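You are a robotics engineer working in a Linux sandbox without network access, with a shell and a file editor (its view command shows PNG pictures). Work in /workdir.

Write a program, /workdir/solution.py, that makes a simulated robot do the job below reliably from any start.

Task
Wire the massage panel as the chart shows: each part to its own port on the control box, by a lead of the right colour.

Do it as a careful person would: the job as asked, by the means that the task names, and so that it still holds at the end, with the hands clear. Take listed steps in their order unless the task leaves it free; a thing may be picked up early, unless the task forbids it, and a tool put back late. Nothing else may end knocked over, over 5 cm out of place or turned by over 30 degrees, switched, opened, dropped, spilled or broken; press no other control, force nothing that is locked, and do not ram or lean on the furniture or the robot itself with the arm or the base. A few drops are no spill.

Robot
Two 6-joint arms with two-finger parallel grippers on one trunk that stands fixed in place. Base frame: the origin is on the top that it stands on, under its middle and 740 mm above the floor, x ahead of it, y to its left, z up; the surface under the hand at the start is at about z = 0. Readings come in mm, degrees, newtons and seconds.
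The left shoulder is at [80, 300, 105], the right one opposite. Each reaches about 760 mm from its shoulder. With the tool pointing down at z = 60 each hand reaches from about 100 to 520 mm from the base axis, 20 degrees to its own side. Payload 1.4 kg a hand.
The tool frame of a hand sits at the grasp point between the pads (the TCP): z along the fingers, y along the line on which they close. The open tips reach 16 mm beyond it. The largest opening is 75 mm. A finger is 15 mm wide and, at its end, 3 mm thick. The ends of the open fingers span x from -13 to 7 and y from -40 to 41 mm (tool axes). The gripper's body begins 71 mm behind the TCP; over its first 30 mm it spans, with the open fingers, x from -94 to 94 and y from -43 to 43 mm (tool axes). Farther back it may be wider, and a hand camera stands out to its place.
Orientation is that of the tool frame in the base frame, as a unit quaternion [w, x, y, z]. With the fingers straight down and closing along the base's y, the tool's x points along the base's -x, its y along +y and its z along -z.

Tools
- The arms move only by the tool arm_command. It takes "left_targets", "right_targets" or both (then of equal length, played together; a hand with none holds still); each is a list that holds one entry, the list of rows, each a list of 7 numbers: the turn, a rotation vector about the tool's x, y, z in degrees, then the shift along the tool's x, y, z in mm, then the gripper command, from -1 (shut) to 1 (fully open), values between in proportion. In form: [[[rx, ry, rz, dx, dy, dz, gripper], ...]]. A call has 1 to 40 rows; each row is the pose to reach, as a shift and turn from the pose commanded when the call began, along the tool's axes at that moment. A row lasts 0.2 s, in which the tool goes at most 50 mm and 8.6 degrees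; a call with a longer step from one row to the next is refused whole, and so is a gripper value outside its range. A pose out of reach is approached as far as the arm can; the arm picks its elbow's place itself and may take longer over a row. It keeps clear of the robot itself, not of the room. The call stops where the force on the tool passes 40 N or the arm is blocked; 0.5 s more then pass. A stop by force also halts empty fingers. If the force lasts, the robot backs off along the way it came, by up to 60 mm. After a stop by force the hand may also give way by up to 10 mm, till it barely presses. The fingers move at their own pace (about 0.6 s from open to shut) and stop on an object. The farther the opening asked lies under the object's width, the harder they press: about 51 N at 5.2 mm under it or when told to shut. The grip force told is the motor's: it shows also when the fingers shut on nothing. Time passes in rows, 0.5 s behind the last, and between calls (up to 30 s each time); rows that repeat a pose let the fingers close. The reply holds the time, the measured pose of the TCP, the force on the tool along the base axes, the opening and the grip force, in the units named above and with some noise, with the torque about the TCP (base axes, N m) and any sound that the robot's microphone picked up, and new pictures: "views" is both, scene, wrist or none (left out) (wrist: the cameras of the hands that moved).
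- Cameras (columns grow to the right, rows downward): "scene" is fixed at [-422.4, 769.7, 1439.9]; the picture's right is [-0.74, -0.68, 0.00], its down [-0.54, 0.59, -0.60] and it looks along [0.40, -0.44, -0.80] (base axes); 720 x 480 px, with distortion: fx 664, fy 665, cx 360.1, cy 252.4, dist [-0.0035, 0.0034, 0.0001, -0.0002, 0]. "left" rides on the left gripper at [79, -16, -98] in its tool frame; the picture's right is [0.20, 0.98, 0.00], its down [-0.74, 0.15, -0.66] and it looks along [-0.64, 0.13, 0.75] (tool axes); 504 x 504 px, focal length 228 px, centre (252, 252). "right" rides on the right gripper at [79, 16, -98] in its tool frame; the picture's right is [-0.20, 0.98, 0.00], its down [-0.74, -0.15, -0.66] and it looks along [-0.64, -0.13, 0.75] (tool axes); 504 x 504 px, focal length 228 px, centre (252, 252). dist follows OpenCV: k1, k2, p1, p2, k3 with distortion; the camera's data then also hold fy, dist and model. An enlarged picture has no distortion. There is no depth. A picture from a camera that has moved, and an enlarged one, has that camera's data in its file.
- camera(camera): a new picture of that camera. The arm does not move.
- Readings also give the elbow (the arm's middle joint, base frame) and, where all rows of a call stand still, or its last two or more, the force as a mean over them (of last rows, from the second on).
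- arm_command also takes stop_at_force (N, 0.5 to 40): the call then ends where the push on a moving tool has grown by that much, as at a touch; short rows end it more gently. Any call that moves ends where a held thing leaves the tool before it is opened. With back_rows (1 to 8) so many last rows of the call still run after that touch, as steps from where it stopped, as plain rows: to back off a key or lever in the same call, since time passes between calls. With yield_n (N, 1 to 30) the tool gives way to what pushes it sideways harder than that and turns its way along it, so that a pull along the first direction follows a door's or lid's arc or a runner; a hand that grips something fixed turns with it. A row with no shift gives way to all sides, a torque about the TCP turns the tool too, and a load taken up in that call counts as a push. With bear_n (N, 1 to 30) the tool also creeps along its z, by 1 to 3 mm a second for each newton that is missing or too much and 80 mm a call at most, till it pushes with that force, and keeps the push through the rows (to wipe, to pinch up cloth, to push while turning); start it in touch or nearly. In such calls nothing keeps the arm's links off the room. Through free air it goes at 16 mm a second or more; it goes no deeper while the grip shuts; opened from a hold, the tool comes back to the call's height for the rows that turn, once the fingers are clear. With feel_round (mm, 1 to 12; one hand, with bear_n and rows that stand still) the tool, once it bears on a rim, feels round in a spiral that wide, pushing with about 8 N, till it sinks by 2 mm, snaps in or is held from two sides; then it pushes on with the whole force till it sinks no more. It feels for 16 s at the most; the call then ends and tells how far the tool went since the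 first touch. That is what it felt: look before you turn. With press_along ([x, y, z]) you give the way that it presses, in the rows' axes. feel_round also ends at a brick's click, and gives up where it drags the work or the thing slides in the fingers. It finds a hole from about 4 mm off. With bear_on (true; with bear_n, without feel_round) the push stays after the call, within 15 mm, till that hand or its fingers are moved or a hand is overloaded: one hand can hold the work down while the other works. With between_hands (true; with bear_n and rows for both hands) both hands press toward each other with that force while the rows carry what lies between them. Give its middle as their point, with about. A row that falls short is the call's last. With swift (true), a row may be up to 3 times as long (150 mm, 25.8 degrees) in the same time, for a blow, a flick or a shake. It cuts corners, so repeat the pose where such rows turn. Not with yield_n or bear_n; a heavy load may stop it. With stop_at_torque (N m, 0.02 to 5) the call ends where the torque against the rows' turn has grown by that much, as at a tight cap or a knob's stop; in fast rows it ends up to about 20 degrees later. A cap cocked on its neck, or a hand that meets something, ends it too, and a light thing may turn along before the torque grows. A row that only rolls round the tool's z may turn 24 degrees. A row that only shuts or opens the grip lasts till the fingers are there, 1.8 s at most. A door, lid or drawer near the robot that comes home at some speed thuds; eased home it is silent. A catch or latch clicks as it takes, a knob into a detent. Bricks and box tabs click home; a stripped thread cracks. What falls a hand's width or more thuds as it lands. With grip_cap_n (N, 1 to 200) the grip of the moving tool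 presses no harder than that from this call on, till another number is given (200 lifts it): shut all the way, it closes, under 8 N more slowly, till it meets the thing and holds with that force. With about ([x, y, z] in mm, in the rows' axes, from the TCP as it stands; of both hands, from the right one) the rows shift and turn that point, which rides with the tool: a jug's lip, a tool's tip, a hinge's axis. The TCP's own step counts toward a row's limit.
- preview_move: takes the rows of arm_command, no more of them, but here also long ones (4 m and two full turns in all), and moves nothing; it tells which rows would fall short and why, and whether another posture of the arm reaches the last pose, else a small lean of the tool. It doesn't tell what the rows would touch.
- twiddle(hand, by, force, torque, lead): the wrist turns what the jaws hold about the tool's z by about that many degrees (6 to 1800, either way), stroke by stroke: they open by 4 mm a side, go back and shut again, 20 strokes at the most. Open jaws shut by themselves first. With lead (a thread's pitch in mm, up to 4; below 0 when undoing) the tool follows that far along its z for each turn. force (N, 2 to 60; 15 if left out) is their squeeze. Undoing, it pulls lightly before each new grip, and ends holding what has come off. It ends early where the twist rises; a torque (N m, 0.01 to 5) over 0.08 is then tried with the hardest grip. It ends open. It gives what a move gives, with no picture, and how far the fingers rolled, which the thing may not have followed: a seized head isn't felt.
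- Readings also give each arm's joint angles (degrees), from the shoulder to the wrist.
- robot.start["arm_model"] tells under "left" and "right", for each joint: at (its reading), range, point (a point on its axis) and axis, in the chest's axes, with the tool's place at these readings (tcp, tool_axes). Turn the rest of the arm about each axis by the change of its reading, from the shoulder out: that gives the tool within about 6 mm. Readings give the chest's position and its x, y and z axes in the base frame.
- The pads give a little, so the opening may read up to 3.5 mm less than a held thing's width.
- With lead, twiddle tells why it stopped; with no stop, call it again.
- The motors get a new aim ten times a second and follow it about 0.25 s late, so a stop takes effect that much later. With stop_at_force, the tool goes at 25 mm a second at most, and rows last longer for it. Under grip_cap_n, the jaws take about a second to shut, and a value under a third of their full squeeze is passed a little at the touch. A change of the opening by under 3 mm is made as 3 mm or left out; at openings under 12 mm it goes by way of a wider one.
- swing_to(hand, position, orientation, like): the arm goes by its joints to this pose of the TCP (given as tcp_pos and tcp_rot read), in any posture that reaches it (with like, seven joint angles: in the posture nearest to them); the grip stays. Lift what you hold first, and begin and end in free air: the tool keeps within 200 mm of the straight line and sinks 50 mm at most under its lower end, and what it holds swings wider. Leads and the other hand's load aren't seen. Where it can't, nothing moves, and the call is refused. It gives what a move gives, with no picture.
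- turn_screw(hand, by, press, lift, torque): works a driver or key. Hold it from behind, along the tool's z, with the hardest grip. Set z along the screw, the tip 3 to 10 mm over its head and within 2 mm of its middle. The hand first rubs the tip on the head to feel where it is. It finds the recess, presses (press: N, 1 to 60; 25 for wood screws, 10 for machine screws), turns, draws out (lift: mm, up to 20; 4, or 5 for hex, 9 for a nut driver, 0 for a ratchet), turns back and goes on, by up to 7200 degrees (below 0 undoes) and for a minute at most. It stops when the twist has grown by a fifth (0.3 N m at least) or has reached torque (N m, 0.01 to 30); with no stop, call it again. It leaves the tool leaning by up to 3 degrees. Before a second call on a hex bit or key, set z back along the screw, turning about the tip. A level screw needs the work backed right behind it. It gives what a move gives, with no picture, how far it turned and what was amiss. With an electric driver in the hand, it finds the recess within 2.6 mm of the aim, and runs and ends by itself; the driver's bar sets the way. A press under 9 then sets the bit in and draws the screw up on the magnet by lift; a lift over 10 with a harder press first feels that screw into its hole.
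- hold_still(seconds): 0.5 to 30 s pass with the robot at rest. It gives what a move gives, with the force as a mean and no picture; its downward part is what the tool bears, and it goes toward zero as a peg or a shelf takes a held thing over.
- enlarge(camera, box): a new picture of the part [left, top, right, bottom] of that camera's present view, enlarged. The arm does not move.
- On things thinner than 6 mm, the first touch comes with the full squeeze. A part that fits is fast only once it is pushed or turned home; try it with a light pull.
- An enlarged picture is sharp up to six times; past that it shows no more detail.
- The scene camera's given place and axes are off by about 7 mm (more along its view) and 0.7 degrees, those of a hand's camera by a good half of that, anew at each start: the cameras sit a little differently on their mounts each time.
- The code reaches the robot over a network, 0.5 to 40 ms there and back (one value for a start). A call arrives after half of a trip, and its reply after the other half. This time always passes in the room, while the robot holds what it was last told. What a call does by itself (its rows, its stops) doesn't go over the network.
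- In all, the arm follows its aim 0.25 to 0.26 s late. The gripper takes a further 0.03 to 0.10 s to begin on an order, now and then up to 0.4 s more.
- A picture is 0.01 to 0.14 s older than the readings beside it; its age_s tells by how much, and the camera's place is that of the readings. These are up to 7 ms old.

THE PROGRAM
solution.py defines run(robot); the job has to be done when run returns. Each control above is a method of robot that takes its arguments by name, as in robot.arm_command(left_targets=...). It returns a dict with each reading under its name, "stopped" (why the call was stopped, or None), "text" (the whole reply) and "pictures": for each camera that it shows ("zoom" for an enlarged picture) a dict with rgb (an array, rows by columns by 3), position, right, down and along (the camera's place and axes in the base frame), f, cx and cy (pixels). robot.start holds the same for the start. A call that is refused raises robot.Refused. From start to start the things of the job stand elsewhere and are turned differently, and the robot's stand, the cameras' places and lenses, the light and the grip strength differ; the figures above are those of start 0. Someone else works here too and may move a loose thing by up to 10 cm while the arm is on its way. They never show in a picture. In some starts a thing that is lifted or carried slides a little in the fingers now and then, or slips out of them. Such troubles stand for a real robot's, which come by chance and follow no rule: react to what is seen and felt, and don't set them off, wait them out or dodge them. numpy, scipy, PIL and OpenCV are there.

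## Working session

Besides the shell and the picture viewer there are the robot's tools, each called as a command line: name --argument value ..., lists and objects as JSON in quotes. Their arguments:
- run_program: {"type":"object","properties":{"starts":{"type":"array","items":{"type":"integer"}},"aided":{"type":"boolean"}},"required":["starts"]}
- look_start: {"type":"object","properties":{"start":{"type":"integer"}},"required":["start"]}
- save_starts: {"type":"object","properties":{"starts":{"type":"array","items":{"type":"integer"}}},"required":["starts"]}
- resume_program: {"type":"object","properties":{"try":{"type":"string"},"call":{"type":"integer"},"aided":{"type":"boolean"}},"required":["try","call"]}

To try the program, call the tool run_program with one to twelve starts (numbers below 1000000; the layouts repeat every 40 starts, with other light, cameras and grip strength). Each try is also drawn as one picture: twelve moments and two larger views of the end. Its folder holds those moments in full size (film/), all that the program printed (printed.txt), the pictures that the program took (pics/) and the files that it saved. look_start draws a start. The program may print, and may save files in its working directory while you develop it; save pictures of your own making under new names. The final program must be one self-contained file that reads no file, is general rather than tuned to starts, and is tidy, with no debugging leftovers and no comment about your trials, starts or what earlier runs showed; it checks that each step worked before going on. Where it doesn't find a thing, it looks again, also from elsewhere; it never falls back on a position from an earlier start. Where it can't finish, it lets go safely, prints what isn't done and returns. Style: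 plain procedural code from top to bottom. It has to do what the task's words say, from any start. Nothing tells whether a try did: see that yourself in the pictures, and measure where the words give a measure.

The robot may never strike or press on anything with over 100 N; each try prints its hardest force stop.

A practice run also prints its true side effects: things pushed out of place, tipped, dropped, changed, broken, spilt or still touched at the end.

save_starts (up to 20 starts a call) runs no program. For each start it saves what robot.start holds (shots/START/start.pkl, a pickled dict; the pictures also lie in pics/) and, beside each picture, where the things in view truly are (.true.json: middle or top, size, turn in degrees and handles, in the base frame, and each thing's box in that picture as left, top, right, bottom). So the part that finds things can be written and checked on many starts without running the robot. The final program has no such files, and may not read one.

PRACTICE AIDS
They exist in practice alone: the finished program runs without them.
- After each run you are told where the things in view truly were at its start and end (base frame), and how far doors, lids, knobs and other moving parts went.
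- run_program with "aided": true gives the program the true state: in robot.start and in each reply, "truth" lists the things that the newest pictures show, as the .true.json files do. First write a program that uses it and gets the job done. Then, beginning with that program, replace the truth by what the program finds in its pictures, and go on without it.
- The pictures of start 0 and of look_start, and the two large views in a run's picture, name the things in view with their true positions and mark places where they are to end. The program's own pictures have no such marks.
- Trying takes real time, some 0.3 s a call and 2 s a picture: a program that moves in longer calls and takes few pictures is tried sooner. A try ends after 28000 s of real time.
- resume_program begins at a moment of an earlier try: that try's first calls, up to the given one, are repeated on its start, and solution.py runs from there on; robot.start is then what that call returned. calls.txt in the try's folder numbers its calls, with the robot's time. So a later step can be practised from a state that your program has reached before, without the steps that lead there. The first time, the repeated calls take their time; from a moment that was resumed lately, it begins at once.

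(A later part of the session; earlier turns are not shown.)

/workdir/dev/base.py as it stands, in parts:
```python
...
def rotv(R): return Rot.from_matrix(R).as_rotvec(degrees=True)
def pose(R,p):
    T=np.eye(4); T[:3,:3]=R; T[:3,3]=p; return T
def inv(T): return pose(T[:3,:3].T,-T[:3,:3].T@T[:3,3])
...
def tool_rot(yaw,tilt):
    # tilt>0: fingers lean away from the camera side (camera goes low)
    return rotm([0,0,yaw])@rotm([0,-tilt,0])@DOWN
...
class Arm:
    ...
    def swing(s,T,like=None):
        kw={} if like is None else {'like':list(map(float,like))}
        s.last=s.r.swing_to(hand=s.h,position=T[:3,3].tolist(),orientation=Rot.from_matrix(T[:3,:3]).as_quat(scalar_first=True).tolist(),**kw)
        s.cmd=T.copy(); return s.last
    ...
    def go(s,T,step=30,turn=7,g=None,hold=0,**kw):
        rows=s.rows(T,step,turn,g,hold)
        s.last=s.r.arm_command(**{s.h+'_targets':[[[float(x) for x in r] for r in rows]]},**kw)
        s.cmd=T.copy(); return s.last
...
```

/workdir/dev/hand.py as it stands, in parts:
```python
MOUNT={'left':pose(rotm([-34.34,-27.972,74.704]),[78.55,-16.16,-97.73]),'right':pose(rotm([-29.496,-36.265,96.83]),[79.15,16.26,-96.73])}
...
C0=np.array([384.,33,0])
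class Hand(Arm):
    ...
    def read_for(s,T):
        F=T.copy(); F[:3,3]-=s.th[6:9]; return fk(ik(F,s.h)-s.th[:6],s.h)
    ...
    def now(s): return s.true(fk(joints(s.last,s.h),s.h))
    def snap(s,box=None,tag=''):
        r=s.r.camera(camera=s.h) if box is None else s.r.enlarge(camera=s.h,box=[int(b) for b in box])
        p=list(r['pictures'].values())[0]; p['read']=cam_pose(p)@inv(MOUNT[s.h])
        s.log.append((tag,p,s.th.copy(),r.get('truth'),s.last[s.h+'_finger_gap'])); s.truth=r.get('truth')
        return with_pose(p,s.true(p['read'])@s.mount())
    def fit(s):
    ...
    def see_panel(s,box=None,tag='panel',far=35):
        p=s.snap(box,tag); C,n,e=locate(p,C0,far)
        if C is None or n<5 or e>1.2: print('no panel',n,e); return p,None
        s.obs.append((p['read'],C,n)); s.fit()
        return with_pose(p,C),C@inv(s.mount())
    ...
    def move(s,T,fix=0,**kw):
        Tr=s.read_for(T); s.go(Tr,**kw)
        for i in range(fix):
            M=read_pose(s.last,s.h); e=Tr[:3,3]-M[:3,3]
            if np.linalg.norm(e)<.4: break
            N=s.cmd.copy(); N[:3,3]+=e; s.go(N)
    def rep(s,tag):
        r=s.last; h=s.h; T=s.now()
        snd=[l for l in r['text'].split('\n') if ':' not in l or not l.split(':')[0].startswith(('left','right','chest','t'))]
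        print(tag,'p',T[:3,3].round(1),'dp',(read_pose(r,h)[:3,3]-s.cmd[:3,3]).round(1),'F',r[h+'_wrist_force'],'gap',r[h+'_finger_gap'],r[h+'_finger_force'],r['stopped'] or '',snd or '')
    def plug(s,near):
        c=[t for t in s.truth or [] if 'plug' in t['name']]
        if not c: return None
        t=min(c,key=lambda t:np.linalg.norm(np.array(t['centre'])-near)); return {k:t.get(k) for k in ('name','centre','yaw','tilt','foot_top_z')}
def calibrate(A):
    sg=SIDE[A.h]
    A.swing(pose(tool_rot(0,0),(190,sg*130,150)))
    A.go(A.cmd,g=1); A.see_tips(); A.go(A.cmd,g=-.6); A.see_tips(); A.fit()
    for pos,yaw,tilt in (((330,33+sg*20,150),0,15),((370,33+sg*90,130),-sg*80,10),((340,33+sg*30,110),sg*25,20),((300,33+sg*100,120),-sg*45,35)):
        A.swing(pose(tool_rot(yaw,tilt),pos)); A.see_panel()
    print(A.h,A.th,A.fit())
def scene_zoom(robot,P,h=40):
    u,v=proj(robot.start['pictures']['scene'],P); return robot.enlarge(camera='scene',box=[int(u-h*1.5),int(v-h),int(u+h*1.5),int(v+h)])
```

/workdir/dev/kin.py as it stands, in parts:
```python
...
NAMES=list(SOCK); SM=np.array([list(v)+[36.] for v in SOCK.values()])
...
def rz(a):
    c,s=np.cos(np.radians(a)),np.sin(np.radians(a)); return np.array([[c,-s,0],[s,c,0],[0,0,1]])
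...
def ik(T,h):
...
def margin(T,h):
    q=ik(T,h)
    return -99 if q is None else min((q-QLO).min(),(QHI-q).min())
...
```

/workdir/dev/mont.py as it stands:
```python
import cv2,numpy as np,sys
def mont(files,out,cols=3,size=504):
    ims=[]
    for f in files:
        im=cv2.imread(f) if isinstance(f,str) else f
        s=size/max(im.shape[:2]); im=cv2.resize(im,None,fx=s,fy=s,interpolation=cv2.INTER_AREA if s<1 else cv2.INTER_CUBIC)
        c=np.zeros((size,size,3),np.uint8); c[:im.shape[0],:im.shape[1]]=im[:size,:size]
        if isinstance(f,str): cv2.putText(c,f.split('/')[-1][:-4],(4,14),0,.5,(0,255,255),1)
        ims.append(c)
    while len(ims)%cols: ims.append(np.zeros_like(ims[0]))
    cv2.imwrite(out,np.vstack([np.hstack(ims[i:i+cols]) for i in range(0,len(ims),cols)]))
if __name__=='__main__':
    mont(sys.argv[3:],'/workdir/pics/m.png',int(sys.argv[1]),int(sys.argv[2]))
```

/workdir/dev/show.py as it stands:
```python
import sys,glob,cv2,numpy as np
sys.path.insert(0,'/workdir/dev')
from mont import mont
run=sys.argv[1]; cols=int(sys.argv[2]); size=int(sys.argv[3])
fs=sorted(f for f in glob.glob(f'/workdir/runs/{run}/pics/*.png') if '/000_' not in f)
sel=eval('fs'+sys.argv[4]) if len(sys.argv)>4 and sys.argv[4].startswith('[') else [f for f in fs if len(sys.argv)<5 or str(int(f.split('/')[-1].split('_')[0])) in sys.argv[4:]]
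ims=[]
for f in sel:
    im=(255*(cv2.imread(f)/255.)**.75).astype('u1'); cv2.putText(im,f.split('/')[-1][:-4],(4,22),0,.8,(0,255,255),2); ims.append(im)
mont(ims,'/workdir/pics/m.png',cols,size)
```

View /workdir/pics/m.png

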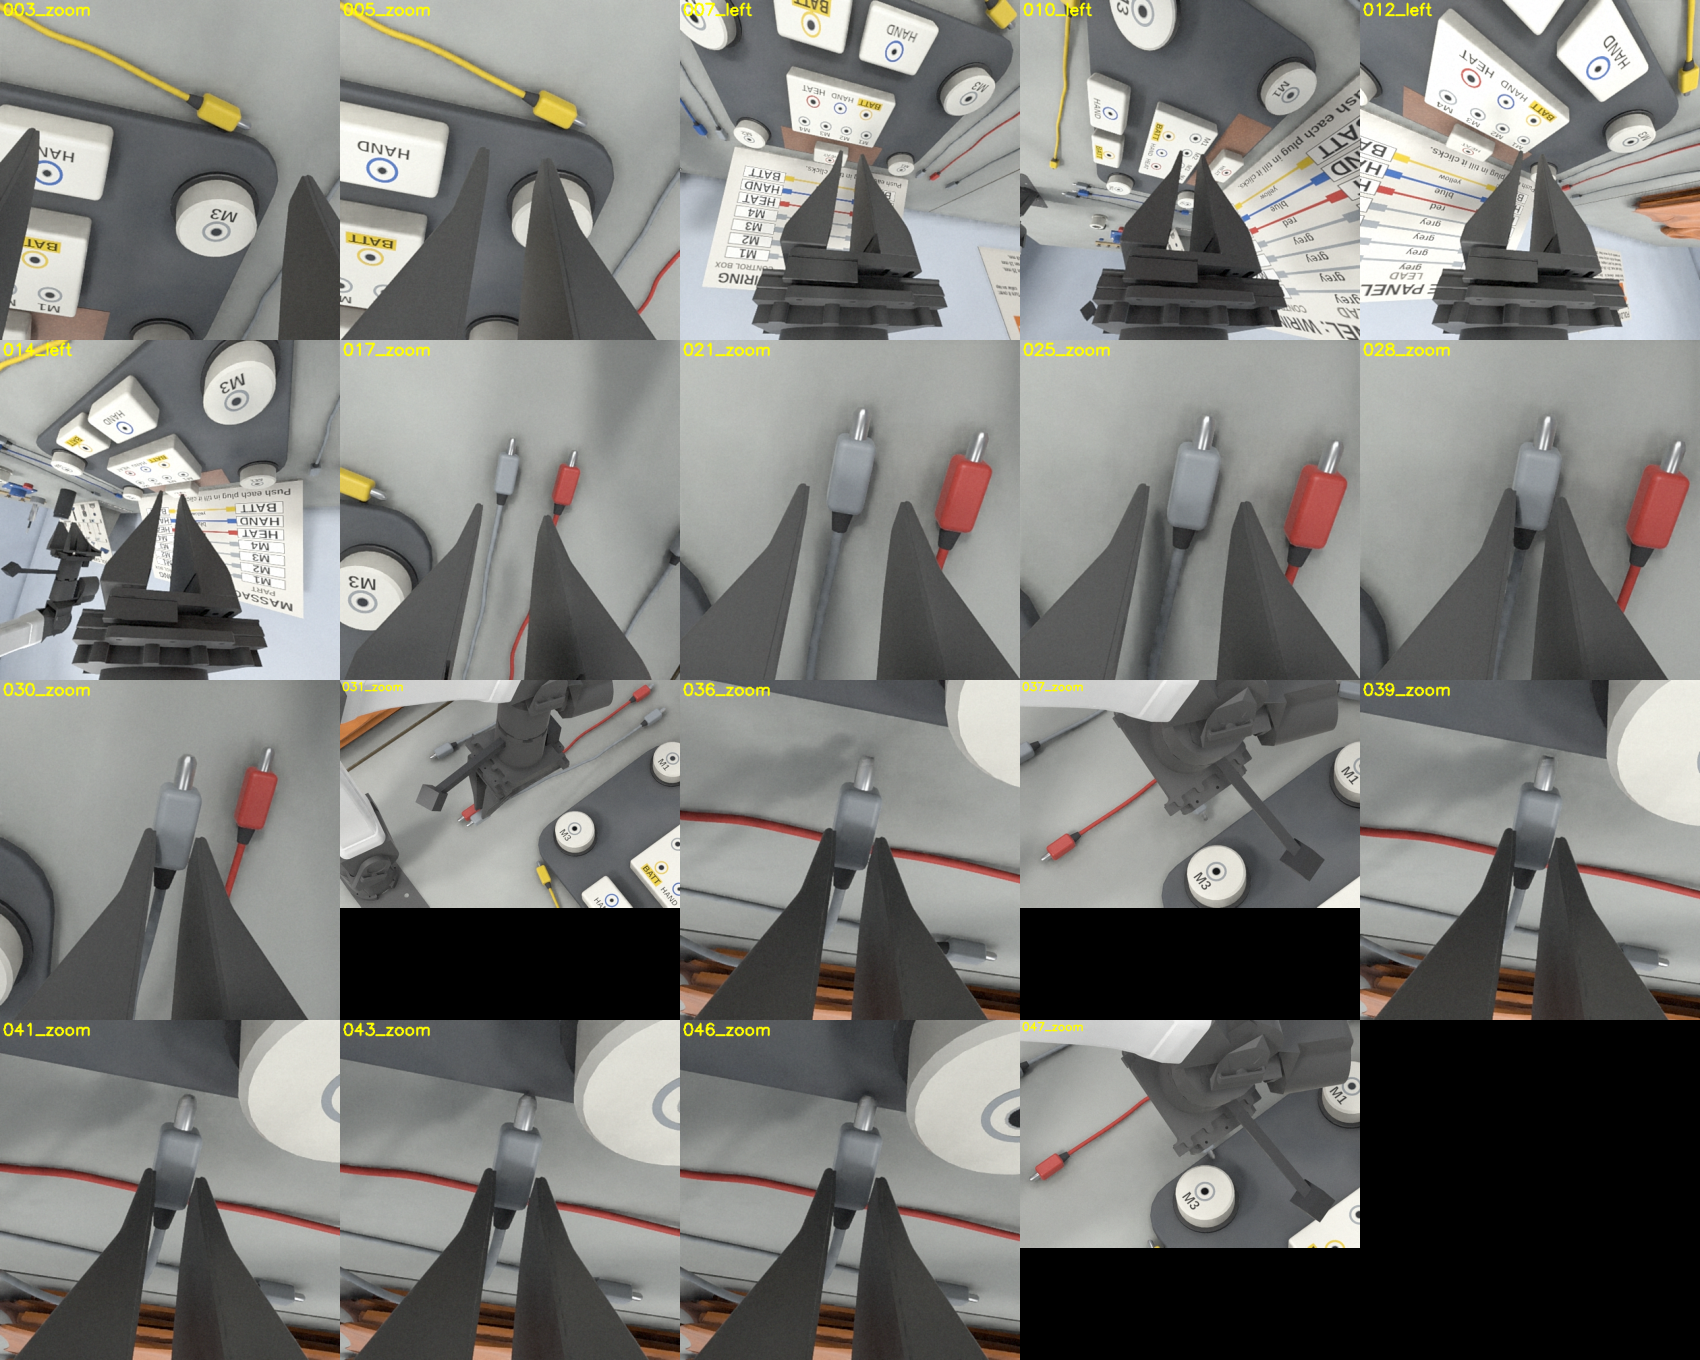

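```bash
cd /workdir/dev; sed -i 's/A.swing(pose(tool_rot(0,0),(190,sg\*130,150)))/A.swing(pose(tool_rot(-sg*90,0),(160,sg*120,110)))/' hand.py
cat >> hand.py <<'E'
G=np.array([-1,0,10.5])
def at(R,P,lift=0): return pose(R,np.asarray(P,float)-R@G+[0,0,lift])
def path(A,Ts,**kw):
    rows=[]
    for T in Ts:
        Tr=A.read_for(T); D=inv(A.cmd)@Tr; rows.append([float(x) for x in list(rotv(D[:3,:3]))+list(D[:3,3])+[A.g]])
    A.last=A.r.arm_command(**{A.h+'_targets':[rows]},**kw); A.cmd=Tr
def inhand(A,near):
    t=A.plug(near)
    if not t: return
    T=A.now(); print('   plug',t['centre'],'yaw',t['yaw'],'tilt',t['tilt'],'in tool',(inv(T)@np.r_[t['centre'],1])[:3].round(1))
E
cat > e4.py <<'E'
def run(robot):
    A=Hand(robot,'left'); calibrate(A)
    rear=np.array([225.,253,6])
    R=tool_rot(0,-20)
    grip=rear+[-7,0,0]
    A.swing(A.read_for(at(R,grip,60))); A.go(A.cmd,g=-.3)
    A.move(at(R,grip,15)); A.move(at(R,grip,2),fix=2); A.rep('down'); A.snap([189,160,315,286],'down')
    A.go(A.cmd,g=-1,grip_cap_n=8,hold=4); A.rep('shut')
    A.move(at(R,grip,60)); A.snap([189,160,315,286],'lift'); inhand(A,rear+[0,0,60])
    # friction arc on the table, pin toward -y
    tip=np.array([190,170,2.5]); L=24.
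    R=tool_rot(70,48); f=rz(70)@[-1,0,0]
    arc=lambda phi,L: at(R,tip-f*L*np.cos(np.radians(phi))+[0,0,L*np.sin(np.radians(phi))])
    A.move(arc(68,70)); A.move(arc(68,L+4),fix=1); A.rep('near'); A.snap([189,160,315,286],'near'); inhand(A,tip)
    A.move(arc(68,L-3),step=3); A.rep('press')
    for a,b in ((68,85),(85,100),(100,118)):
        path(A,[arc(p,L-3) for p in np.linspace(a,b,5)[1:]]); A.rep('arc'); A.snap([189,160,315,286],'arc'); inhand(A,tip)
    scene_zoom(robot,tip)
    A.move(arc(100,70)); A.snap([189,160,315,286],'up'); inhand(A,tip+[0,0,50])
    pickle.dump((A.log,A.th,A.obs,A.tips),open('log.pkl','wb'))
E
cat base.py kin.py hand.py e4.py > ../solution.py
```

```text
(no output)
```

run_program --starts '[14]' --aided true

```text
start 14: the program ran to its end; ended at 30 s after 37 calls; force stops 0; side effects: lead motor a a is still touched; picture: runs/009_start14/film.png
truly, at the start (base frame, mm): grey lead middle [356.0, 253.0, 3.0]; grey plug middle [212.0, 253.0, 6.0], turned -90.0 degrees; grey plug middle [500.0, 253.0, 6.0], turned -90.0 degrees; grey lead middle [356.0, -187.0, 3.0]; grey plug middle [212.0, -187.0, 6.0], turned -90.0 degrees; grey plug middle [500.0, -187.0, 6.0], turned -90.0 degrees; grey lead middle [378.0, 373.0, 3.0]; grey plug middle [235.0, 387.0, 6.0], turned -95.0 degrees; grey plug middle [521.0, 359.0, 6.0], turned -95.0 degrees; grey lead middle [322.0, -277.0, 3.0]; grey plug middle [180.0, -254.0, 6.0], turned -99.0 degrees; grey plug middle [464.0, -301.0, 6.0], turned -99.0 degrees; red lead middle [356.0, 291.0, 3.0]; red plug middle [212.0, 291.0, 6.0], turned -90.0 degrees; red plug middle [500.0, 291.0, 6.0], turned -90.0 degrees; blue lead middle [356.0, -225.0, 3.0]
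truly, at the end (base frame, mm): grey lead middle [313.0, 252.0, 75.0]; grey plug middle [210.0, 205.0, 80.0], turned -30.0 degrees; grey plug middle [437.0, 256.0, 10.0], turned -98.0 degrees; grey lead middle [356.0, -187.0, 3.0]; grey plug middle [212.0, -187.0, 6.0], turned -90.0 degrees; grey plug middle [500.0, -187.0, 6.0], turned -90.0 degrees; grey lead middle [378.0, 373.0, 3.0]; grey plug middle [235.0, 387.0, 6.0], turned -95.0 degrees; grey plug middle [521.0, 359.0, 6.0], turned -95.0 degrees; grey lead middle [322.0, -277.0, 3.0]; grey plug middle [180.0, -254.0, 6.0], turned -99.0 degrees; grey plug middle [464.0, -301.0, 6.0], turned -99.0 degrees; red lead middle [356.0, 291.0, 3.0]; red plug middle [212.0, 291.0, 6.0], turned -90.0 degrees; red plug middle [500.0, 291.0, 6.0], turned -90.0 degrees; blue lead middle [356.0, -225.0, 3.0]
left [-0.04 -0.    0.26 -1.48  0.42 -2.17 -3.25  1.05  1.23 -0.11  0.13  0.41 -0.52  0.08  6.54] 78.62730380804207
down p [220.7 253.2  17.9] dp [-0.6 -0.6  1. ] F [-1.4, -0.9, 0.6] gap 25.9 0.1  
shut p [220.3 254.3  17.8] dp [-0.7  1.1  1.1] F [-0.2, 0.6, 1.8] gap 11.5 18.7  
   plug [213.0, 253.0, 64.0] yaw -90.0 tilt 90 in tool [ 3.7 -0.6 14.8]
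near p [200.8 194.3  67.8] dp [18.3 46.2 68. ] F [0.4, -0.2, -0.1] gap 11.5 19.7  
   plug [200.0, 198.0, 53.0] yaw -31.0 tilt 33 in tool [ 7.1  1.  13.4]
press p [217.3 216.2  91.4] dp [26.1 46.6 62.4] F [-0.6, 0.3, -0.2] gap 11.5 18.6  
arc p [215.4 211.7  94.3] dp [26.4 47.5 63.8] F [0.1, 0.9, -0.2] gap 11.5 18.9  
   plug [215.0, 215.0, 80.0] yaw -30.0 tilt 33 in tool [ 6.9  0.7 12.9]
arc p [213.4 207.   94.9] dp [26.2 48.3 64.7] F [0.2, 0.2, 0.1] gap 11.5 18.8  
   plug [213.0, 211.0, 80.0] yaw -30.0 tilt 33 in tool [ 6.8  1.  13.8]
arc p [209.7 201.1  93.6] dp [24.8 48.5 65.4] F [0.1, 0.9, 0.2] gap 11.5 18.7  
   plug [209.0, 205.0, 79.0] yaw -30.0 tilt 33 in tool [ 6.8  1.2 13.5]
   plug [210.0, 205.0, 80.0] yaw -30.0 tilt 33 in tool [ 6.9  1.  13.2]
```

```bash
cd /workdir; tail -22 runs/009_start14/calls.txt | cut -c1-200; python3 dev/show.py 009_start14 4 380 "[:2]+fs[8:10]"; cd dev; python3 - <<'E'
exec(open('base.py').read()); exec(open('kin.py').read()); exec(open('hand.py').read())
print(ik(at(tool_rot(70,48),[195,175,30]),'left'))
log,th,obs,tips=pickle.load(open('../runs/009_start14/log.pkl','rb'))
for P,ray in tips:
    d=(inv(MOUNT['left'])@np.r_[P,1])[:3]; print(P,(d[:2]/d[2]-ray)*130)
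for T,C,n in obs:
    E=inv(C)@T@MOUNT['left']; print(n,E[:3,3],rotv(E[:3,:3]))
E
```

```text
16 12.1 s arm_command
17 12.8 s arm_command
18 13.5 s arm_command
19 14.3 s arm_command
20 14.3 s enlarge
21 16.8 s arm_command
22 17.7 s arm_command
23 17.7 s enlarge
24 20.9 s arm_command
25 21.6 s arm_command
26 22.3 s arm_command
27 22.3 s enlarge
28 25.4 s arm_command
29 26.8 s arm_command
30 26.8 s enlarge
31 28.1 s arm_command
32 28.1 s enlarge
33 29.4 s arm_command
34 29.4 s enlarge
35 29.5 s enlarge
36 30.2 s arm_command
37 30.2 s enlarge
[ -65.73   11.    122.7    84.79   31.25 -146.88]
[  7.   -38.75  16.  ] [ 1.14 -3.52]
[ 7.   38.75 16.  ] [-9.99  8.53]
[ 7.  -8.8 16. ] [ 0.45 -3.5 ]
[ 7.   8.8 16. ] [-0.64 -3.82]
13 [ 5.67  5.49 -5.97] [ 0.99 -0.82  1.89]
10 [ 5.27  3.75 -6.36] [ 0.63 -2.03  0.48]
10 [ 4.99  5.68 -3.89] [ 0.47 -0.54  2.11]
13 [ 4.53  4.47 -5.41] [ 1.11 -1.44  0.88]
```

View /workdir/pics/m.png

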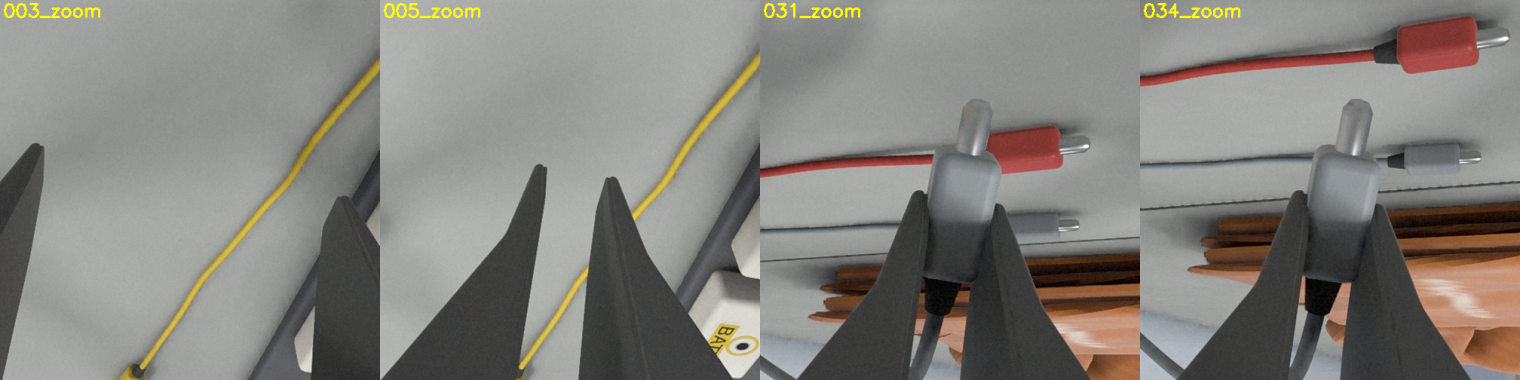

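```bash
cd /workdir/dev; sed -i 's/(160,sg\*120,110)/(140,sg*130,90)/' hand.py
python3 - <<'E'
import re
s=open('hand.py').read()
s=s.replace("        Tr=s.read_for(T); s.go(Tr,**kw)","        Tr=s.read_for(T); assert margin(Tr,s.h)>0,ik(Tr,s.h); s.go(Tr,**kw)")
open('hand.py','w').write(s)
s=open('e4.py').read()
s=s.replace("tool_rot(70,48); f=rz(70)","tool_rot(0,48); f=rz(0)").replace("tip=np.array([190,170,2.5])","tip=np.array([215,130,2.5])")
s=s.replace("A.go(A.cmd,g=-1,grip_cap_n=8,hold=4); A.rep('shut')","""A.go(A.cmd,g=-1,grip_cap_n=200,hold=2); A.rep('shut')
    for c in (20,10,6,200,8):
        A.go(A.cmd,g=-1,grip_cap_n=c,hold=2); A.rep('cap%d'%c)""")
open('e4.py','w').write(s)
E
cat base.py kin.py hand.py e4.py > ../solution.py
```

```text
(no output)
```

run_program --starts '[14]' --aided true

```text
start 14: the program ran to its end; ended at 33 s after 42 calls; force stops 0; side effects: lead motor a a is still touched; picture: runs/010_start14/film.png
truly, at the start (base frame, mm): grey lead middle [356.0, 253.0, 3.0]; grey plug middle [212.0, 253.0, 6.0], turned -90.0 degrees; grey plug middle [500.0, 253.0, 6.0], turned -90.0 degrees; grey lead middle [356.0, -187.0, 3.0]; grey plug middle [212.0, -187.0, 6.0], turned -90.0 degrees; grey plug middle [500.0, -187.0, 6.0], turned -90.0 degrees; grey lead middle [378.0, 373.0, 3.0]; grey plug middle [235.0, 387.0, 6.0], turned -95.0 degrees; grey plug middle [521.0, 359.0, 6.0], turned -95.0 degrees; grey lead middle [322.0, -277.0, 3.0]; grey plug middle [180.0, -254.0, 6.0], turned -99.0 degrees; grey plug middle [464.0, -301.0, 6.0], turned -99.0 degrees; red lead middle [356.0, 291.0, 3.0]; red plug middle [212.0, 291.0, 6.0], turned -90.0 degrees; red plug middle [500.0, 291.0, 6.0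], turned -90.0 degrees; blue lead middle [356.0, -225.0, 3.0]
truly, at the end (base frame, mm): grey lead middle [311.0, 170.0, 66.0]; grey plug middle [201.0, 132.0, 64.0], turned -90.0 degrees; grey plug middle [428.0, 228.0, 10.0], turned -63.0 degrees; grey lead middle [356.0, -187.0, 3.0]; grey plug middle [212.0, -187.0, 6.0], turned -90.0 degrees; grey plug middle [500.0, -187.0, 6.0], turned -90.0 degrees; grey lead middle [378.0, 373.0, 3.0]; grey plug middle [235.0, 387.0, 6.0], turned -95.0 degrees; grey plug middle [521.0, 359.0, 6.0], turned -95.0 degrees; grey lead middle [322.0, -277.0, 3.0]; grey plug middle [180.0, -254.0, 6.0], turned -99.0 degrees; grey plug middle [464.0, -301.0, 6.0], turned -99.0 degrees; red lead middle [356.0, 291.0, 3.0]; red plug middle [212.0, 291.0, 6.0], turned -90.0 degrees; red plug middle [500.0, 291.0, 6.0], turned -90.0 degrees; blue lead middle [356.0, -225.0, 3.0]
left [-0.09  0.04  0.21 -1.5   0.4  -2.34 -3.71  1.54  1.61 -0.14  0.11  0.61 -0.74  0.28  7.  ] 54.785932104726186
down p [220.4 253.   18.4] dp [-0.8  0.5  1. ] F [-0.8, 0.3, 2.7] gap 26.3 0.1  
shut p [220.  253.6  18.4] dp [-1.1  1.1  1.1] F [1.0, 0.6, 0.1] gap 11.1 52.6  
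cap20 p [219.5 254.3  18.2] dp [-1.2  1.3  1. ] F [1.4, -0.5, 2.4] gap 11.5 22.3  
cap10 p [220.  253.9  18.3] dp [-1.1  1.2  1. ] F [-0.6, -0.6, 1.4] gap 11.5 11.8  
cap6 p [219.6 254.2  18.3] dp [-1.1  1.6  1. ] F [1.9, -1.1, 2.3] gap 11.8 5.7  
cap200 p [220.  253.8  18.3] dp [-1.1  1.   1. ] F [0.1, -0.3, 2.1] gap 11.1 53.0  
cap8 p [219.5 254.   18.3] dp [-1.1  1.3  1. ] F [1.7, -0.5, 1.0] gap 11.5 11.5  
   plug [212.0, 253.0, 62.0] yaw -90.0 tilt 90 in tool [ 3.2 -0.7 14.8]
near p [217.7 129.8  34.4] dp [-0.9  0.3  0.1] F [0.0, 0.1, 0.1] gap 11.5 11.8  
   plug [223.0, 130.0, 20.0] yaw -90.0 tilt 23 in tool [ 7.1  0.3 13.5]
press p [217.3 129.7  32.3] dp [ 2.8 -0.1  3.9] F [-0.7, 0.8, 5.5] gap 11.5 10.1  
arc p [212.2 129.7  32.4] dp [ 3.5 -0.5  2.8] F [1.8, 1.6, 1.4] gap 11.5 9.8  
   plug [218.0, 131.0, 19.0] yaw -90.0 tilt 25 in tool [ 6.4  1.3 13.1]
arc p [207.7 129.9  32.5] dp [ 4.3 -0.4  2.9] F [1.3, -0.5, 2.6] gap 11.5 10.2  
   plug [214.0, 131.0, 19.0] yaw -90.0 tilt 24 in tool [ 6.2  1.2 13.5]
arc p [202.8 129.4  32.4] dp [ 6.1 -0.7  5. ] F [2.9, 0.6, 2.3] gap 11.5 9.9  
   plug [209.0, 131.0, 19.0] yaw -90.0 tilt 24 in tool [ 6.3  1.7 13.3]
   plug [201.0, 132.0, 64.0] yaw -90.0 tilt 26 in tool [ 7.   0.7 12.7]
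```

```bash
cd /workdir/dev; python3 - <<'E'
exec(open('base.py').read()); exec(open('kin.py').read()); exec(open('hand.py').read())
log,th,obs,tips=pickle.load(open('../runs/010_start14/log.pkl','rb'))
for P,ray in tips:
    d=(inv(MOUNT['left'])@np.r_[P,1])[:3]; print(P,(d[:2]/d[2]-ray)*130)
A=Hand.__new__(Hand); A.h='left'; A.th=th; A.obs=obs; A.tips=[tips[0]]+tips[2:]; print(A.fit(),A.th)
pickle.dump((A.th,A.obs,A.tips),open('st14.pkl','wb'))
E
grep -n "" ../runs/010_start14/calls.txt | sed -n 24,30p
cat > e5.py <<'E'
def run(robot):
    A=Hand(robot,'left'); A.g=-1
    A.th,A.obs,A.tips=pickle.load(open('/workdir/dev/st14.pkl','rb'))
    L=26.; R=tool_rot(85,30); f=rz(85)@[-1,0,0]
    tip=np.array([385,33+183+2.5,3.5])
    arc=lambda phi,L,d=0: at(R,tip+f*d-f*L*np.cos(np.radians(phi))+[0,0,L*np.sin(np.radians(phi))])
    A.swing(A.read_for(arc(50,90))); A.move(arc(50,L,-8),fix=1); A.rep('near'); A.snap([189,160,315,286],'near'); inhand(A,tip)
    A.move(arc(50,L,1),step=3); A.rep('press'); A.snap([189,160,315,286],'near'); inhand(A,tip)
    for a,b in ((50,65),(65,80),(80,95),(95,110)):
        path(A,[arc(p,L,4) for p in np.linspace(a,b,5)[1:]]); A.rep('arc'); A.snap([189,160,315,286],'arc'); inhand(A,tip)
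    scene_zoom(robot,tip)
    A.move(arc(100,70)); A.snap([189,160,315,286],'up'); inhand(A,tip+[0,0,50])
    pickle.dump((A.log,A.th,A.obs,A.tips),open('log.pkl','wb'))
E
cat base.py kin.py hand.py e5.py > ../solution.py
```

```text
[  7.   -38.75  16.  ] [ 1.14 -3.6 ]
[ 7.   38.75 16.  ] [-10.27   5.07]
[ 7.  -8.8 16. ] [ 0.39 -3.5 ]
[ 7.   8.8 16. ] [-0.69 -3.65]
2.4250660937841495 [ 0.01  0.04  0.21 -1.48  0.4  -1.71 -3.79  0.46  1.48 -0.1   0.11  0.07 -0.43 -0.31  6.7 ]
24:24 19.1 s arm_command
25:25 20.3 s arm_command
26:26 21.4 s arm_command
27:27 22.3 s arm_command
28:28 22.3 s enlarge
29:29 24.9 s arm_command
30:30 25.8 s arm_command
```

resume_program --try "runs/010_start14" --call 27 --aided true

```text
start 14: the program crashed; ended at 32 s after 14 calls; force stops 0; side effects: lead motor a a is still touched; picture: runs/011_start14/film.png
truly, at the start (base frame, mm): grey lead middle [356.0, 253.0, 3.0]; grey plug middle [212.0, 253.0, 6.0], turned -90.0 degrees; grey plug middle [500.0, 253.0, 6.0], turned -90.0 degrees; grey lead middle [356.0, -187.0, 3.0]; grey plug middle [212.0, -187.0, 6.0], turned -90.0 degrees; grey plug middle [500.0, -187.0, 6.0], turned -90.0 degrees; grey lead middle [378.0, 373.0, 3.0]; grey plug middle [235.0, 387.0, 6.0], turned -95.0 degrees; grey plug middle [521.0, 359.0, 6.0], turned -95.0 degrees; grey lead middle [322.0, -277.0, 3.0]; grey plug middle [180.0, -254.0, 6.0], turned -99.0 degrees; grey plug middle [464.0, -301.0, 6.0], turned -99.0 degrees; red lead middle [356.0, 291.0, 3.0]; red plug middle [212.0, 291.0, 6.0], turned -90.0 degrees; red plug middle [500.0, 291.0, 6.0], turned -90.0 degrees; blue lead middle [356.0, -225.0, 3.0]
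truly, at the end (base frame, mm): grey lead middle [432.0, 280.0, 49.0]; grey plug middle [383.0, 223.0, 27.0], turned -5.0 degrees; grey plug middle [533.0, 254.0, 7.0], turned -121.0 degrees; grey lead middle [356.0, -187.0, 3.0]; grey plug middle [212.0, -187.0, 6.0], turned -90.0 degrees; grey plug middle [500.0, -187.0, 6.0], turned -90.0 degrees; grey lead middle [378.0, 373.0, 3.0]; grey plug middle [235.0, 387.0, 6.0], turned -95.0 degrees; grey plug middle [521.0, 359.0, 6.0], turned -95.0 degrees; grey lead middle [322.0, -277.0, 3.0]; grey plug middle [180.0, -254.0, 6.0], turned -99.0 degrees; grey plug middle [464.0, -301.0, 6.0], turned -99.0 degrees; red lead middle [356.0, 291.0, 3.0]; red plug middle [212.0, 291.0, 6.0], turned -90.0 degrees; red plug middle [500.0, 291.0, 6.0], turned -90.0 degrees; blue lead middle [356.0, -225.0, 3.0]
near p [386.8 236.7  32.1] dp [-0.5 -0.3  0.6] F [0.0, 0.1, -0.1] gap 11.5 12.1  
   plug [386.0, 238.0, 18.0] yaw -5.0 tilt 41 in tool [ 6.   0.9 12.8]
press p [386.4 228.2  32.6] dp [-0.   0.   0.3] F [-2.3, 1.3, -1.0] gap 11.5 11.5  
   plug [386.0, 231.0, 19.0] yaw -5.0 tilt 41 in tool [ 4.5  0.7 13.1]
arc p [384.5 224.9  36. ] dp [-0.4  5.6  0.6] F [-0.3, 3.5, -2.1] gap 11.5 11.2  
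   plug [384.0, 229.0, 23.0] yaw -4.0 tilt 39 in tool [ 3.3  0.9 13.3]
arc p [384.5 220.1  39.5] dp [-0.3  7.4  1.9] F [1.0, 1.3, -0.1] gap 11.5 9.5  
   plug [384.0, 227.0, 25.0] yaw -5.0 tilt 29 in tool [ 2.   1.2 15.9]
arc p [383.9 216.5  40.7] dp [-0.2 10.3  2.9] F [-0.8, 3.8, 0.1] gap 11.8 9.9  
   plug [384.0, 225.0, 27.0] yaw -5.0 tilt 22 in tool [ 0.3  0.7 16.1]
arc p [383.6 212.5  40.9] dp [-0.2 12.7  4.6] F [-0.3, 4.1, 2.2] gap 11.8 10.5  
   plug [383.0, 223.0, 27.0] yaw -5.0 tilt 15 in tool [-1.   1.5 17.3]
Traceback (most recent call last):
  File "solution.py", line 214, in run
    scene_zoom(robot,tip)
    ~~~~~~~~~~^^^^^^^^^^^
  File "solution.py", line 192, in scene_zoom
    u,v=proj(robot.start['pictures']['scene'],P); return robot.enlarge(camera='scene',box=[int(u-h*1.5),int(v-h),int(u+h*1.5),int(v+h)])
             ~~~~~~~~~~~~~~~~~~~~~~~^^^^^^^^^
KeyError: 'scene'
```

```bash
cd /workdir; python3 dev/show.py 011_start14 4 380 "[1:2]+fs[3:6]"; cat runs/011_start14/calls.txt | tail -4; ls runs/011_start14 runs/011_start14/film; cat > dev/e5.py <<'E'
def run(robot):
    A=Hand(robot,'left'); A.g=-1
    A.th,A.obs,A.tips=pickle.load(open('/workdir/dev/st14.pkl','rb'))
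    robot.start['pictures'].update(robot.camera(camera='scene')['pictures'])
    L=26.; R=tool_rot(85,25); f=rz(85)@[-1,0,0]
    tip=np.array([385,33+183+2.5,3.0])
    arc=lambda phi,L,d=0: at(R,tip+f*d-f*L*np.cos(np.radians(phi))+[0,0,L*np.sin(np.radians(phi))])
    A.swing(A.read_for(arc(45,90))); A.move(arc(45,L,-8),fix=1)
    A.move(arc(45,L,3),step=3); A.rep('press')
    path(A,[arc(p,L,min(14,4+(p-45)*.5)) for p in np.linspace(45,92,14)[1:]]); A.rep('arc'); A.snap([189,160,315,286],'arc'); inhand(A,tip)
    for d in (18,22):
        A.move(arc(92,L,d),step=2); A.rep('arc'); A.snap([189,160,315,286],'arc'); inhand(A,tip)
    A.go(A.cmd,g=-1,grip_cap_n=200,hold=1); A.rep('firm')
    A.move(arc(80,L,-5)); A.move(arc(90,80)); A.rep('up'); A.snap([189,160,315,286],'up'); inhand(A,tip+[0,0,50])
    scene_zoom(robot,tip+[0,0,50],60)
    pickle.dump((A.log,A.th,A.obs,A.tips),open('log.pkl','wb'))
E
cd dev; cat base.py kin.py hand.py e5.py > ../solution.py
```

```text
38 31.1 s arm_command
39 31.2 s enlarge
40 32.5 s arm_command
41 32.5 s enlarge
runs/011_start14:
calls.txt
film
film.png
pics
printed.txt
solution.py

runs/011_start14/film:
00_0s.png
01_6s.png
02_6s.png
03_11s.png
04_11s.png
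05_17s.png
06_17s.png
07_22s.png
08_22s.png
09_28s.png
10_28s.png
11_32s.png
```

View /workdir/pics/m.png

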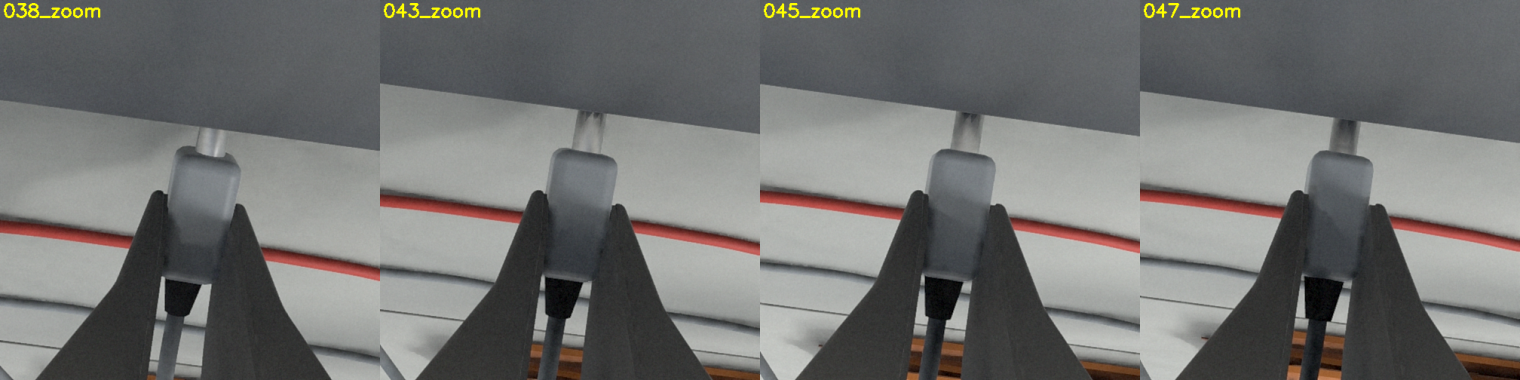

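resume_program --try "runs/010_start14" --call 27 --aided true

```text
start 14: the program ran to its end; ended at 34 s after 16 calls; force stops 0; side effects: lead motor a a is still touched; lead motor a is still touched; picture: runs/012_start14/film.png
truly, at the start (base frame, mm): grey lead middle [356.0, 253.0, 3.0]; grey plug middle [212.0, 253.0, 6.0], turned -90.0 degrees; grey plug middle [500.0, 253.0, 6.0], turned -90.0 degrees; grey lead middle [356.0, -187.0, 3.0]; grey plug middle [212.0, -187.0, 6.0], turned -90.0 degrees; grey plug middle [500.0, -187.0, 6.0], turned -90.0 degrees; grey lead middle [378.0, 373.0, 3.0]; grey plug middle [235.0, 387.0, 6.0], turned -95.0 degrees; grey plug middle [521.0, 359.0, 6.0], turned -95.0 degrees; grey lead middle [322.0, -277.0, 3.0]; grey plug middle [180.0, -254.0, 6.0], turned -99.0 degrees; grey plug middle [464.0, -301.0, 6.0], turned -99.0 degrees; red lead middle [356.0, 291.0, 3.0]; red plug middle [212.0, 291.0, 6.0], turned -90.0 degrees; red plug middle [500.0, 291.0, 6.0], turned -90.0 degrees; blue lead middle [356.0, -225.0, 3.0]
truly, at the end (base frame, mm): grey lead middle [439.0, 267.0, 99.0]; grey plug middle [385.0, 224.0, 76.0], turned -5.0 degrees; grey lead middle [356.0, -187.0, 3.0]; grey plug middle [212.0, -187.0, 6.0], turned -90.0 degrees; grey plug middle [500.0, -187.0, 6.0], turned -90.0 degrees; grey lead middle [378.0, 373.0, 3.0]; grey plug middle [235.0, 387.0, 6.0], turned -95.0 degrees; grey lead middle [322.0, -277.0, 3.0]; grey plug middle [180.0, -254.0, 6.0], turned -99.0 degrees; grey plug middle [464.0, -301.0, 6.0], turned -99.0 degrees; red lead middle [356.0, 291.0, 3.0]; red plug middle [212.0, 291.0, 6.0], turned -90.0 degrees; blue lead middle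 [356.0, -225.0, 3.0]; blue plug middle [210.0, -225.0, 6.0], turned -90.0 degrees; blue plug middle [502.0, -225.0, 6.0], turned -90.0 degrees; yellow lead middle [203.0, 22.0, 3.0]
press p [385.8 229.4  30.3] dp [0.1 0.9 0.1] F [-1.1, 1.5, 0.2] gap 11.5 11.1  
arc p [383.7 210.6  40.7] dp [ 0.5 12.2  3. ] F [0.0, 4.2, 2.1] gap 11.8 9.7  
   plug [384.0, 222.0, 26.0] yaw -5.0 tilt 11 in tool [-3.   0.7 18.4]
arc p [383.3 206.8  41.2] dp [ 0.5 12.8  3.2] F [-0.2, 3.8, 1.3] gap 11.8 10.1  
   plug [383.0, 219.0, 27.0] yaw -5.0 tilt 4 in tool [-3.9  1.4 18.3]
arc p [382.7 204.   41.3] dp [ 0.1 13.3  3.2] F [0.8, 3.7, -0.2] gap 11.8 10.1  
   plug [383.0, 217.0, 27.0] yaw -5.0 tilt 3 in tool [-4.6  0.9 18.8]
firm p [382.8 203.4  41. ] dp [ 0.  12.9  3. ] F [1.4, 3.7, 1.6] gap 11.1 52.8  
up p [385.3 214.   91. ] dp [ 0.5  0.6 -0.6] F [0.7, 0.5, -1.0] gap 11.1 53.1  
   plug [385.0, 224.0, 76.0] yaw -5.0 tilt 1 in tool [-2.6  1.1 17.8]
```

```bash
cd /workdir; tail -3 runs/012_start14/calls.txt; cat > dev/e6.py <<'E'
def run(robot):
    A=Hand(robot,'left'); A.g=-1
    A.th,A.obs,A.tips=pickle.load(open('/workdir/dev/st14.pkl','rb'))
    robot.start['pictures'].update(robot.camera(camera='scene')['pictures'])
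    d=np.array([np.sin(np.radians(24.5)),0,np.cos(np.radians(24.5))]); tipT=np.array([-2.6,0.,17.8])+21*d
    R=tool_rot(0,24.5); S=SM[NAMES.index('pM3')]+C0
    over=lambda z,dx=0,dy=0: pose(R,S+[dx,dy,z]-R@tipT)
    A.swing(A.read_for(over(30))); A.move(over(3),fix=2); A.rep('over')
    p,T=A.see_panel(far=10); print('pnp tip',None if T is None else (T@np.r_[tipT,1])[:3]-S)
    A.snap([189,160,315,286],'over'); inhand(A,S+[0,0,24])
    scene_zoom(robot,S+[0,0,20])
    for z in (-2,-6,-10,-15,-20,-27,-35):
        A.move(over(z),step=2); A.rep('z%d'%z); A.snap([189,160,315,286],'in'); inhand(A,S+[0,0,20])
        print('   tip',(A.now()@np.r_[tipT,1])[:3]-S)
    A.move(over(-10)); A.rep('relax')
    A.go(A.cmd,g=-.4,hold=1); A.rep('open'); A.snap([189,160,315,286],'in'); inhand(A,S+[0,0,20])
    A.move(over(40)); A.snap(None,'away'); inhand(A,S+[0,0,20])
    scene_zoom(robot,S+[50,0,20],70)
E
cd dev; cat base.py kin.py hand.py e6.py > ../solution.py
```

```text
41 34.4 s arm_command
42 34.4 s enlarge
43 34.4 s enlarge
```

resume_program --try "runs/012_start14" --call 43 --aided true

```text
start 14: the program ran to its end; ended at 49 s after 28 calls; force stops 2, the hardest at 50 N; side effects: none; picture: runs/013_start14/film.png
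truly, at the start (base frame, mm): grey lead middle [356.0, 253.0, 3.0]; grey plug middle [212.0, 253.0, 6.0], turned -90.0 degrees; grey plug middle [500.0, 253.0, 6.0], turned -90.0 degrees; grey lead middle [356.0, -187.0, 3.0]; grey plug middle [212.0, -187.0, 6.0], turned -90.0 degrees; grey plug middle [500.0, -187.0, 6.0], turned -90.0 degrees; grey lead middle [378.0, 373.0, 3.0]; grey plug middle [235.0, 387.0, 6.0], turned -95.0 degrees; grey plug middle [521.0, 359.0, 6.0], turned -95.0 degrees; grey lead middle [322.0, -277.0, 3.0]; grey plug middle [180.0, -254.0, 6.0], turned -99.0 degrees; grey plug middle [464.0, -301.0, 6.0], turned -99.0 degrees; red lead middle [356.0, 291.0, 3.0]; red plug middle [212.0, 291.0, 6.0], turned -90.0 degrees; red plug middle [500.0, 291.0, 6.0], turned -90.0 degrees; blue lead middle [356.0, -225.0, 3.0]
truly, at the end (base frame, mm): grey lead middle [372.0, 181.0, 29.0]; grey plug middle [245.0, 183.0, 17.0], turned -20.0 degrees; grey plug middle [501.0, 233.0, 8.0], turned -149.0 degrees; grey lead middle [356.0, -187.0, 3.0]; grey plug middle [212.0, -187.0, 6.0], turned -90.0 degrees; grey plug middle [500.0, -187.0, 6.0], turned -90.0 degrees; grey lead middle [378.0, 373.0, 3.0]; grey plug middle [235.0, 387.0, 6.0], turned -95.0 degrees; grey plug middle [521.0, 359.0, 6.0], turned -95.0 degrees; grey lead middle [322.0, -277.0, 3.0]; grey plug middle [180.0, -254.0, 6.0], turned -99.0 degrees; grey plug middle [464.0, -301.0, 6.0], turned -99.0 degrees; red lead middle [356.0, 291.0, 3.0]; red plug middle [212.0, 291.0, 6.0], turned -90.0 degrees; red plug middle [500.0, 291.0, 6.0], turned -91.0 degrees; blue lead middle [356.0, -225.0, 3.0]
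15  3.75]
   plug [302.0, 178.0, 59.0] yaw -89.0 tilt 1 in tool [ 0.1  0.2 18. ]
z-2 p [294.6 177.9  70.9] dp [ 0.4 -0.   1.1] F [-1.1, 0.5, 4.2] gap 11.1 53.0  
   plug [302.0, 178.0, 55.0] yaw -89.0 tilt 0 in tool [-0.2  0.1 17.5]
   tip [ 0.22 -0.07 -1.29]
z-6 p [294.4 177.9  70.4] dp [ 0.2 -0.   4.1] F [-4.2, 0.9, 17.3] gap 11.1 52.8  
   plug [302.0, 178.0, 55.0] yaw -90.0 tilt 0 in tool [-0.5  0.  17.2]
   tip [ 0.18 -0.05 -1.68]
z-10 p [293.8 178.2  67.4] dp [-0.8  0.1  5.4] F [-4.8, 1.2, 21.7] gap 11.1 52.8  
   plug [302.0, 178.0, 55.0] yaw -90.0 tilt 1 in tool [-2.3 -0.2 14.7]
   tip [-0.45  0.24 -4.7 ]
z-15 p [291.8 179.4  65. ] dp [-2.1  1.4  7.7] F [-10.1, 2.0, 32.6] gap 11.1 52.8  
   plug [302.0, 178.0, 55.0] yaw -90.0 tilt 1 in tool [-5.2 -1.4 13.3]
   tip [-2.56  1.51 -7.19]
z-20 p [294.1 178.4  69.6] dp [-0.3  0.5 17.7] F [-4.5, 1.3, 16.2] gap 11.1 52.5 stopped in row 3 (left hand): the force on the tool passed its limit at 48 N (the readings are from after the stop); the commanded pose is now the measured one ['stops so far: 1, the hardest at 48 N', 'stopped in row 3 (left hand): the force on the tool passed its limit at 48 N (the readings are from after the stop); the commanded pose is now the measured one']
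   plug [302.0, 178.0, 55.0] yaw -90.0 tilt 1 in tool [-0.9 -0.4 16.6]
   tip [ 0.27  0.34 -2.37]
z-27 p [292.2 179.5  65.5] dp [-2.1  1.6 20.5] F [-7.8, 0.7, 27.3] gap 11.1 52.9  ['stops so far: 1, the hardest at 48 N']
   plug [302.0, 178.0, 55.0] yaw -90.0 tilt 1 in tool [-4.4 -1.5 13.6]
   tip [-1.77  1.54 -6.56]
z-35 p [293.5 178.6  69.6] dp [-0.8  0.5 32.4] F [-4.9, 1.8, 15.2] gap 11.1 52.9 stopped in row 4 (left hand): the force on the tool passed its limit at 50 N (the readings are from after the stop); the commanded pose is now the measured one ['stops so far: 2, the hardest at 50 N', 'stopped in row 4 (left hand): the force on the tool passed its limit at 50 N (the readings are from after the stop); the commanded pose is now the measured one']
   plug [302.0, 178.0, 55.0] yaw -90.0 tilt 1 in tool [-1.4 -0.6 16.8]
   tip [-0.05  0.47 -2.35]
relax p [291.2 179.7  88.9] dp [-3.   1.5 26.5] F [-1.6, -0.4, -1.6] gap 11.1 52.8  ['stops so far: 2, the hardest at 50 N']
open p [291.2 179.5  89.3] dp [-3.   1.4 26.9] F [0.0, 0.3, -0.5] gap 21.8 0.1  ['stops so far: 2, the hardest at 50 N']
   plug [247.0, 185.0, 18.0] yaw -21.0 tilt 66 in tool [70.   5.  46.2]
   plug [245.0, 183.0, 17.0] yaw -20.0 tilt 65 in tool [92.4  3.7 91.1]
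```

```bash
cd /workdir; head -4 runs/013_start14/printed.txt; python3 dev/show.py 013_start14 4 400 "[1:6]+fs[-3:]"
```

```text
over p [294.5 177.8  75.4] dp [-0.8  0.1 -0.5] F [-1.1, 0.6, -0.3] gap 11.1 52.6  
pnp tip [ 0.52 -0.15  3.75]
   plug [302.0, 178.0, 59.0] yaw -89.0 tilt 1 in tool [ 0.1  0.2 18. ]
z-2 p [294.6 177.9  70.9] dp [ 0.4 -0.   1.1] F [-1.1, 0.5, 4.2] gap 11.1 53.0  
```

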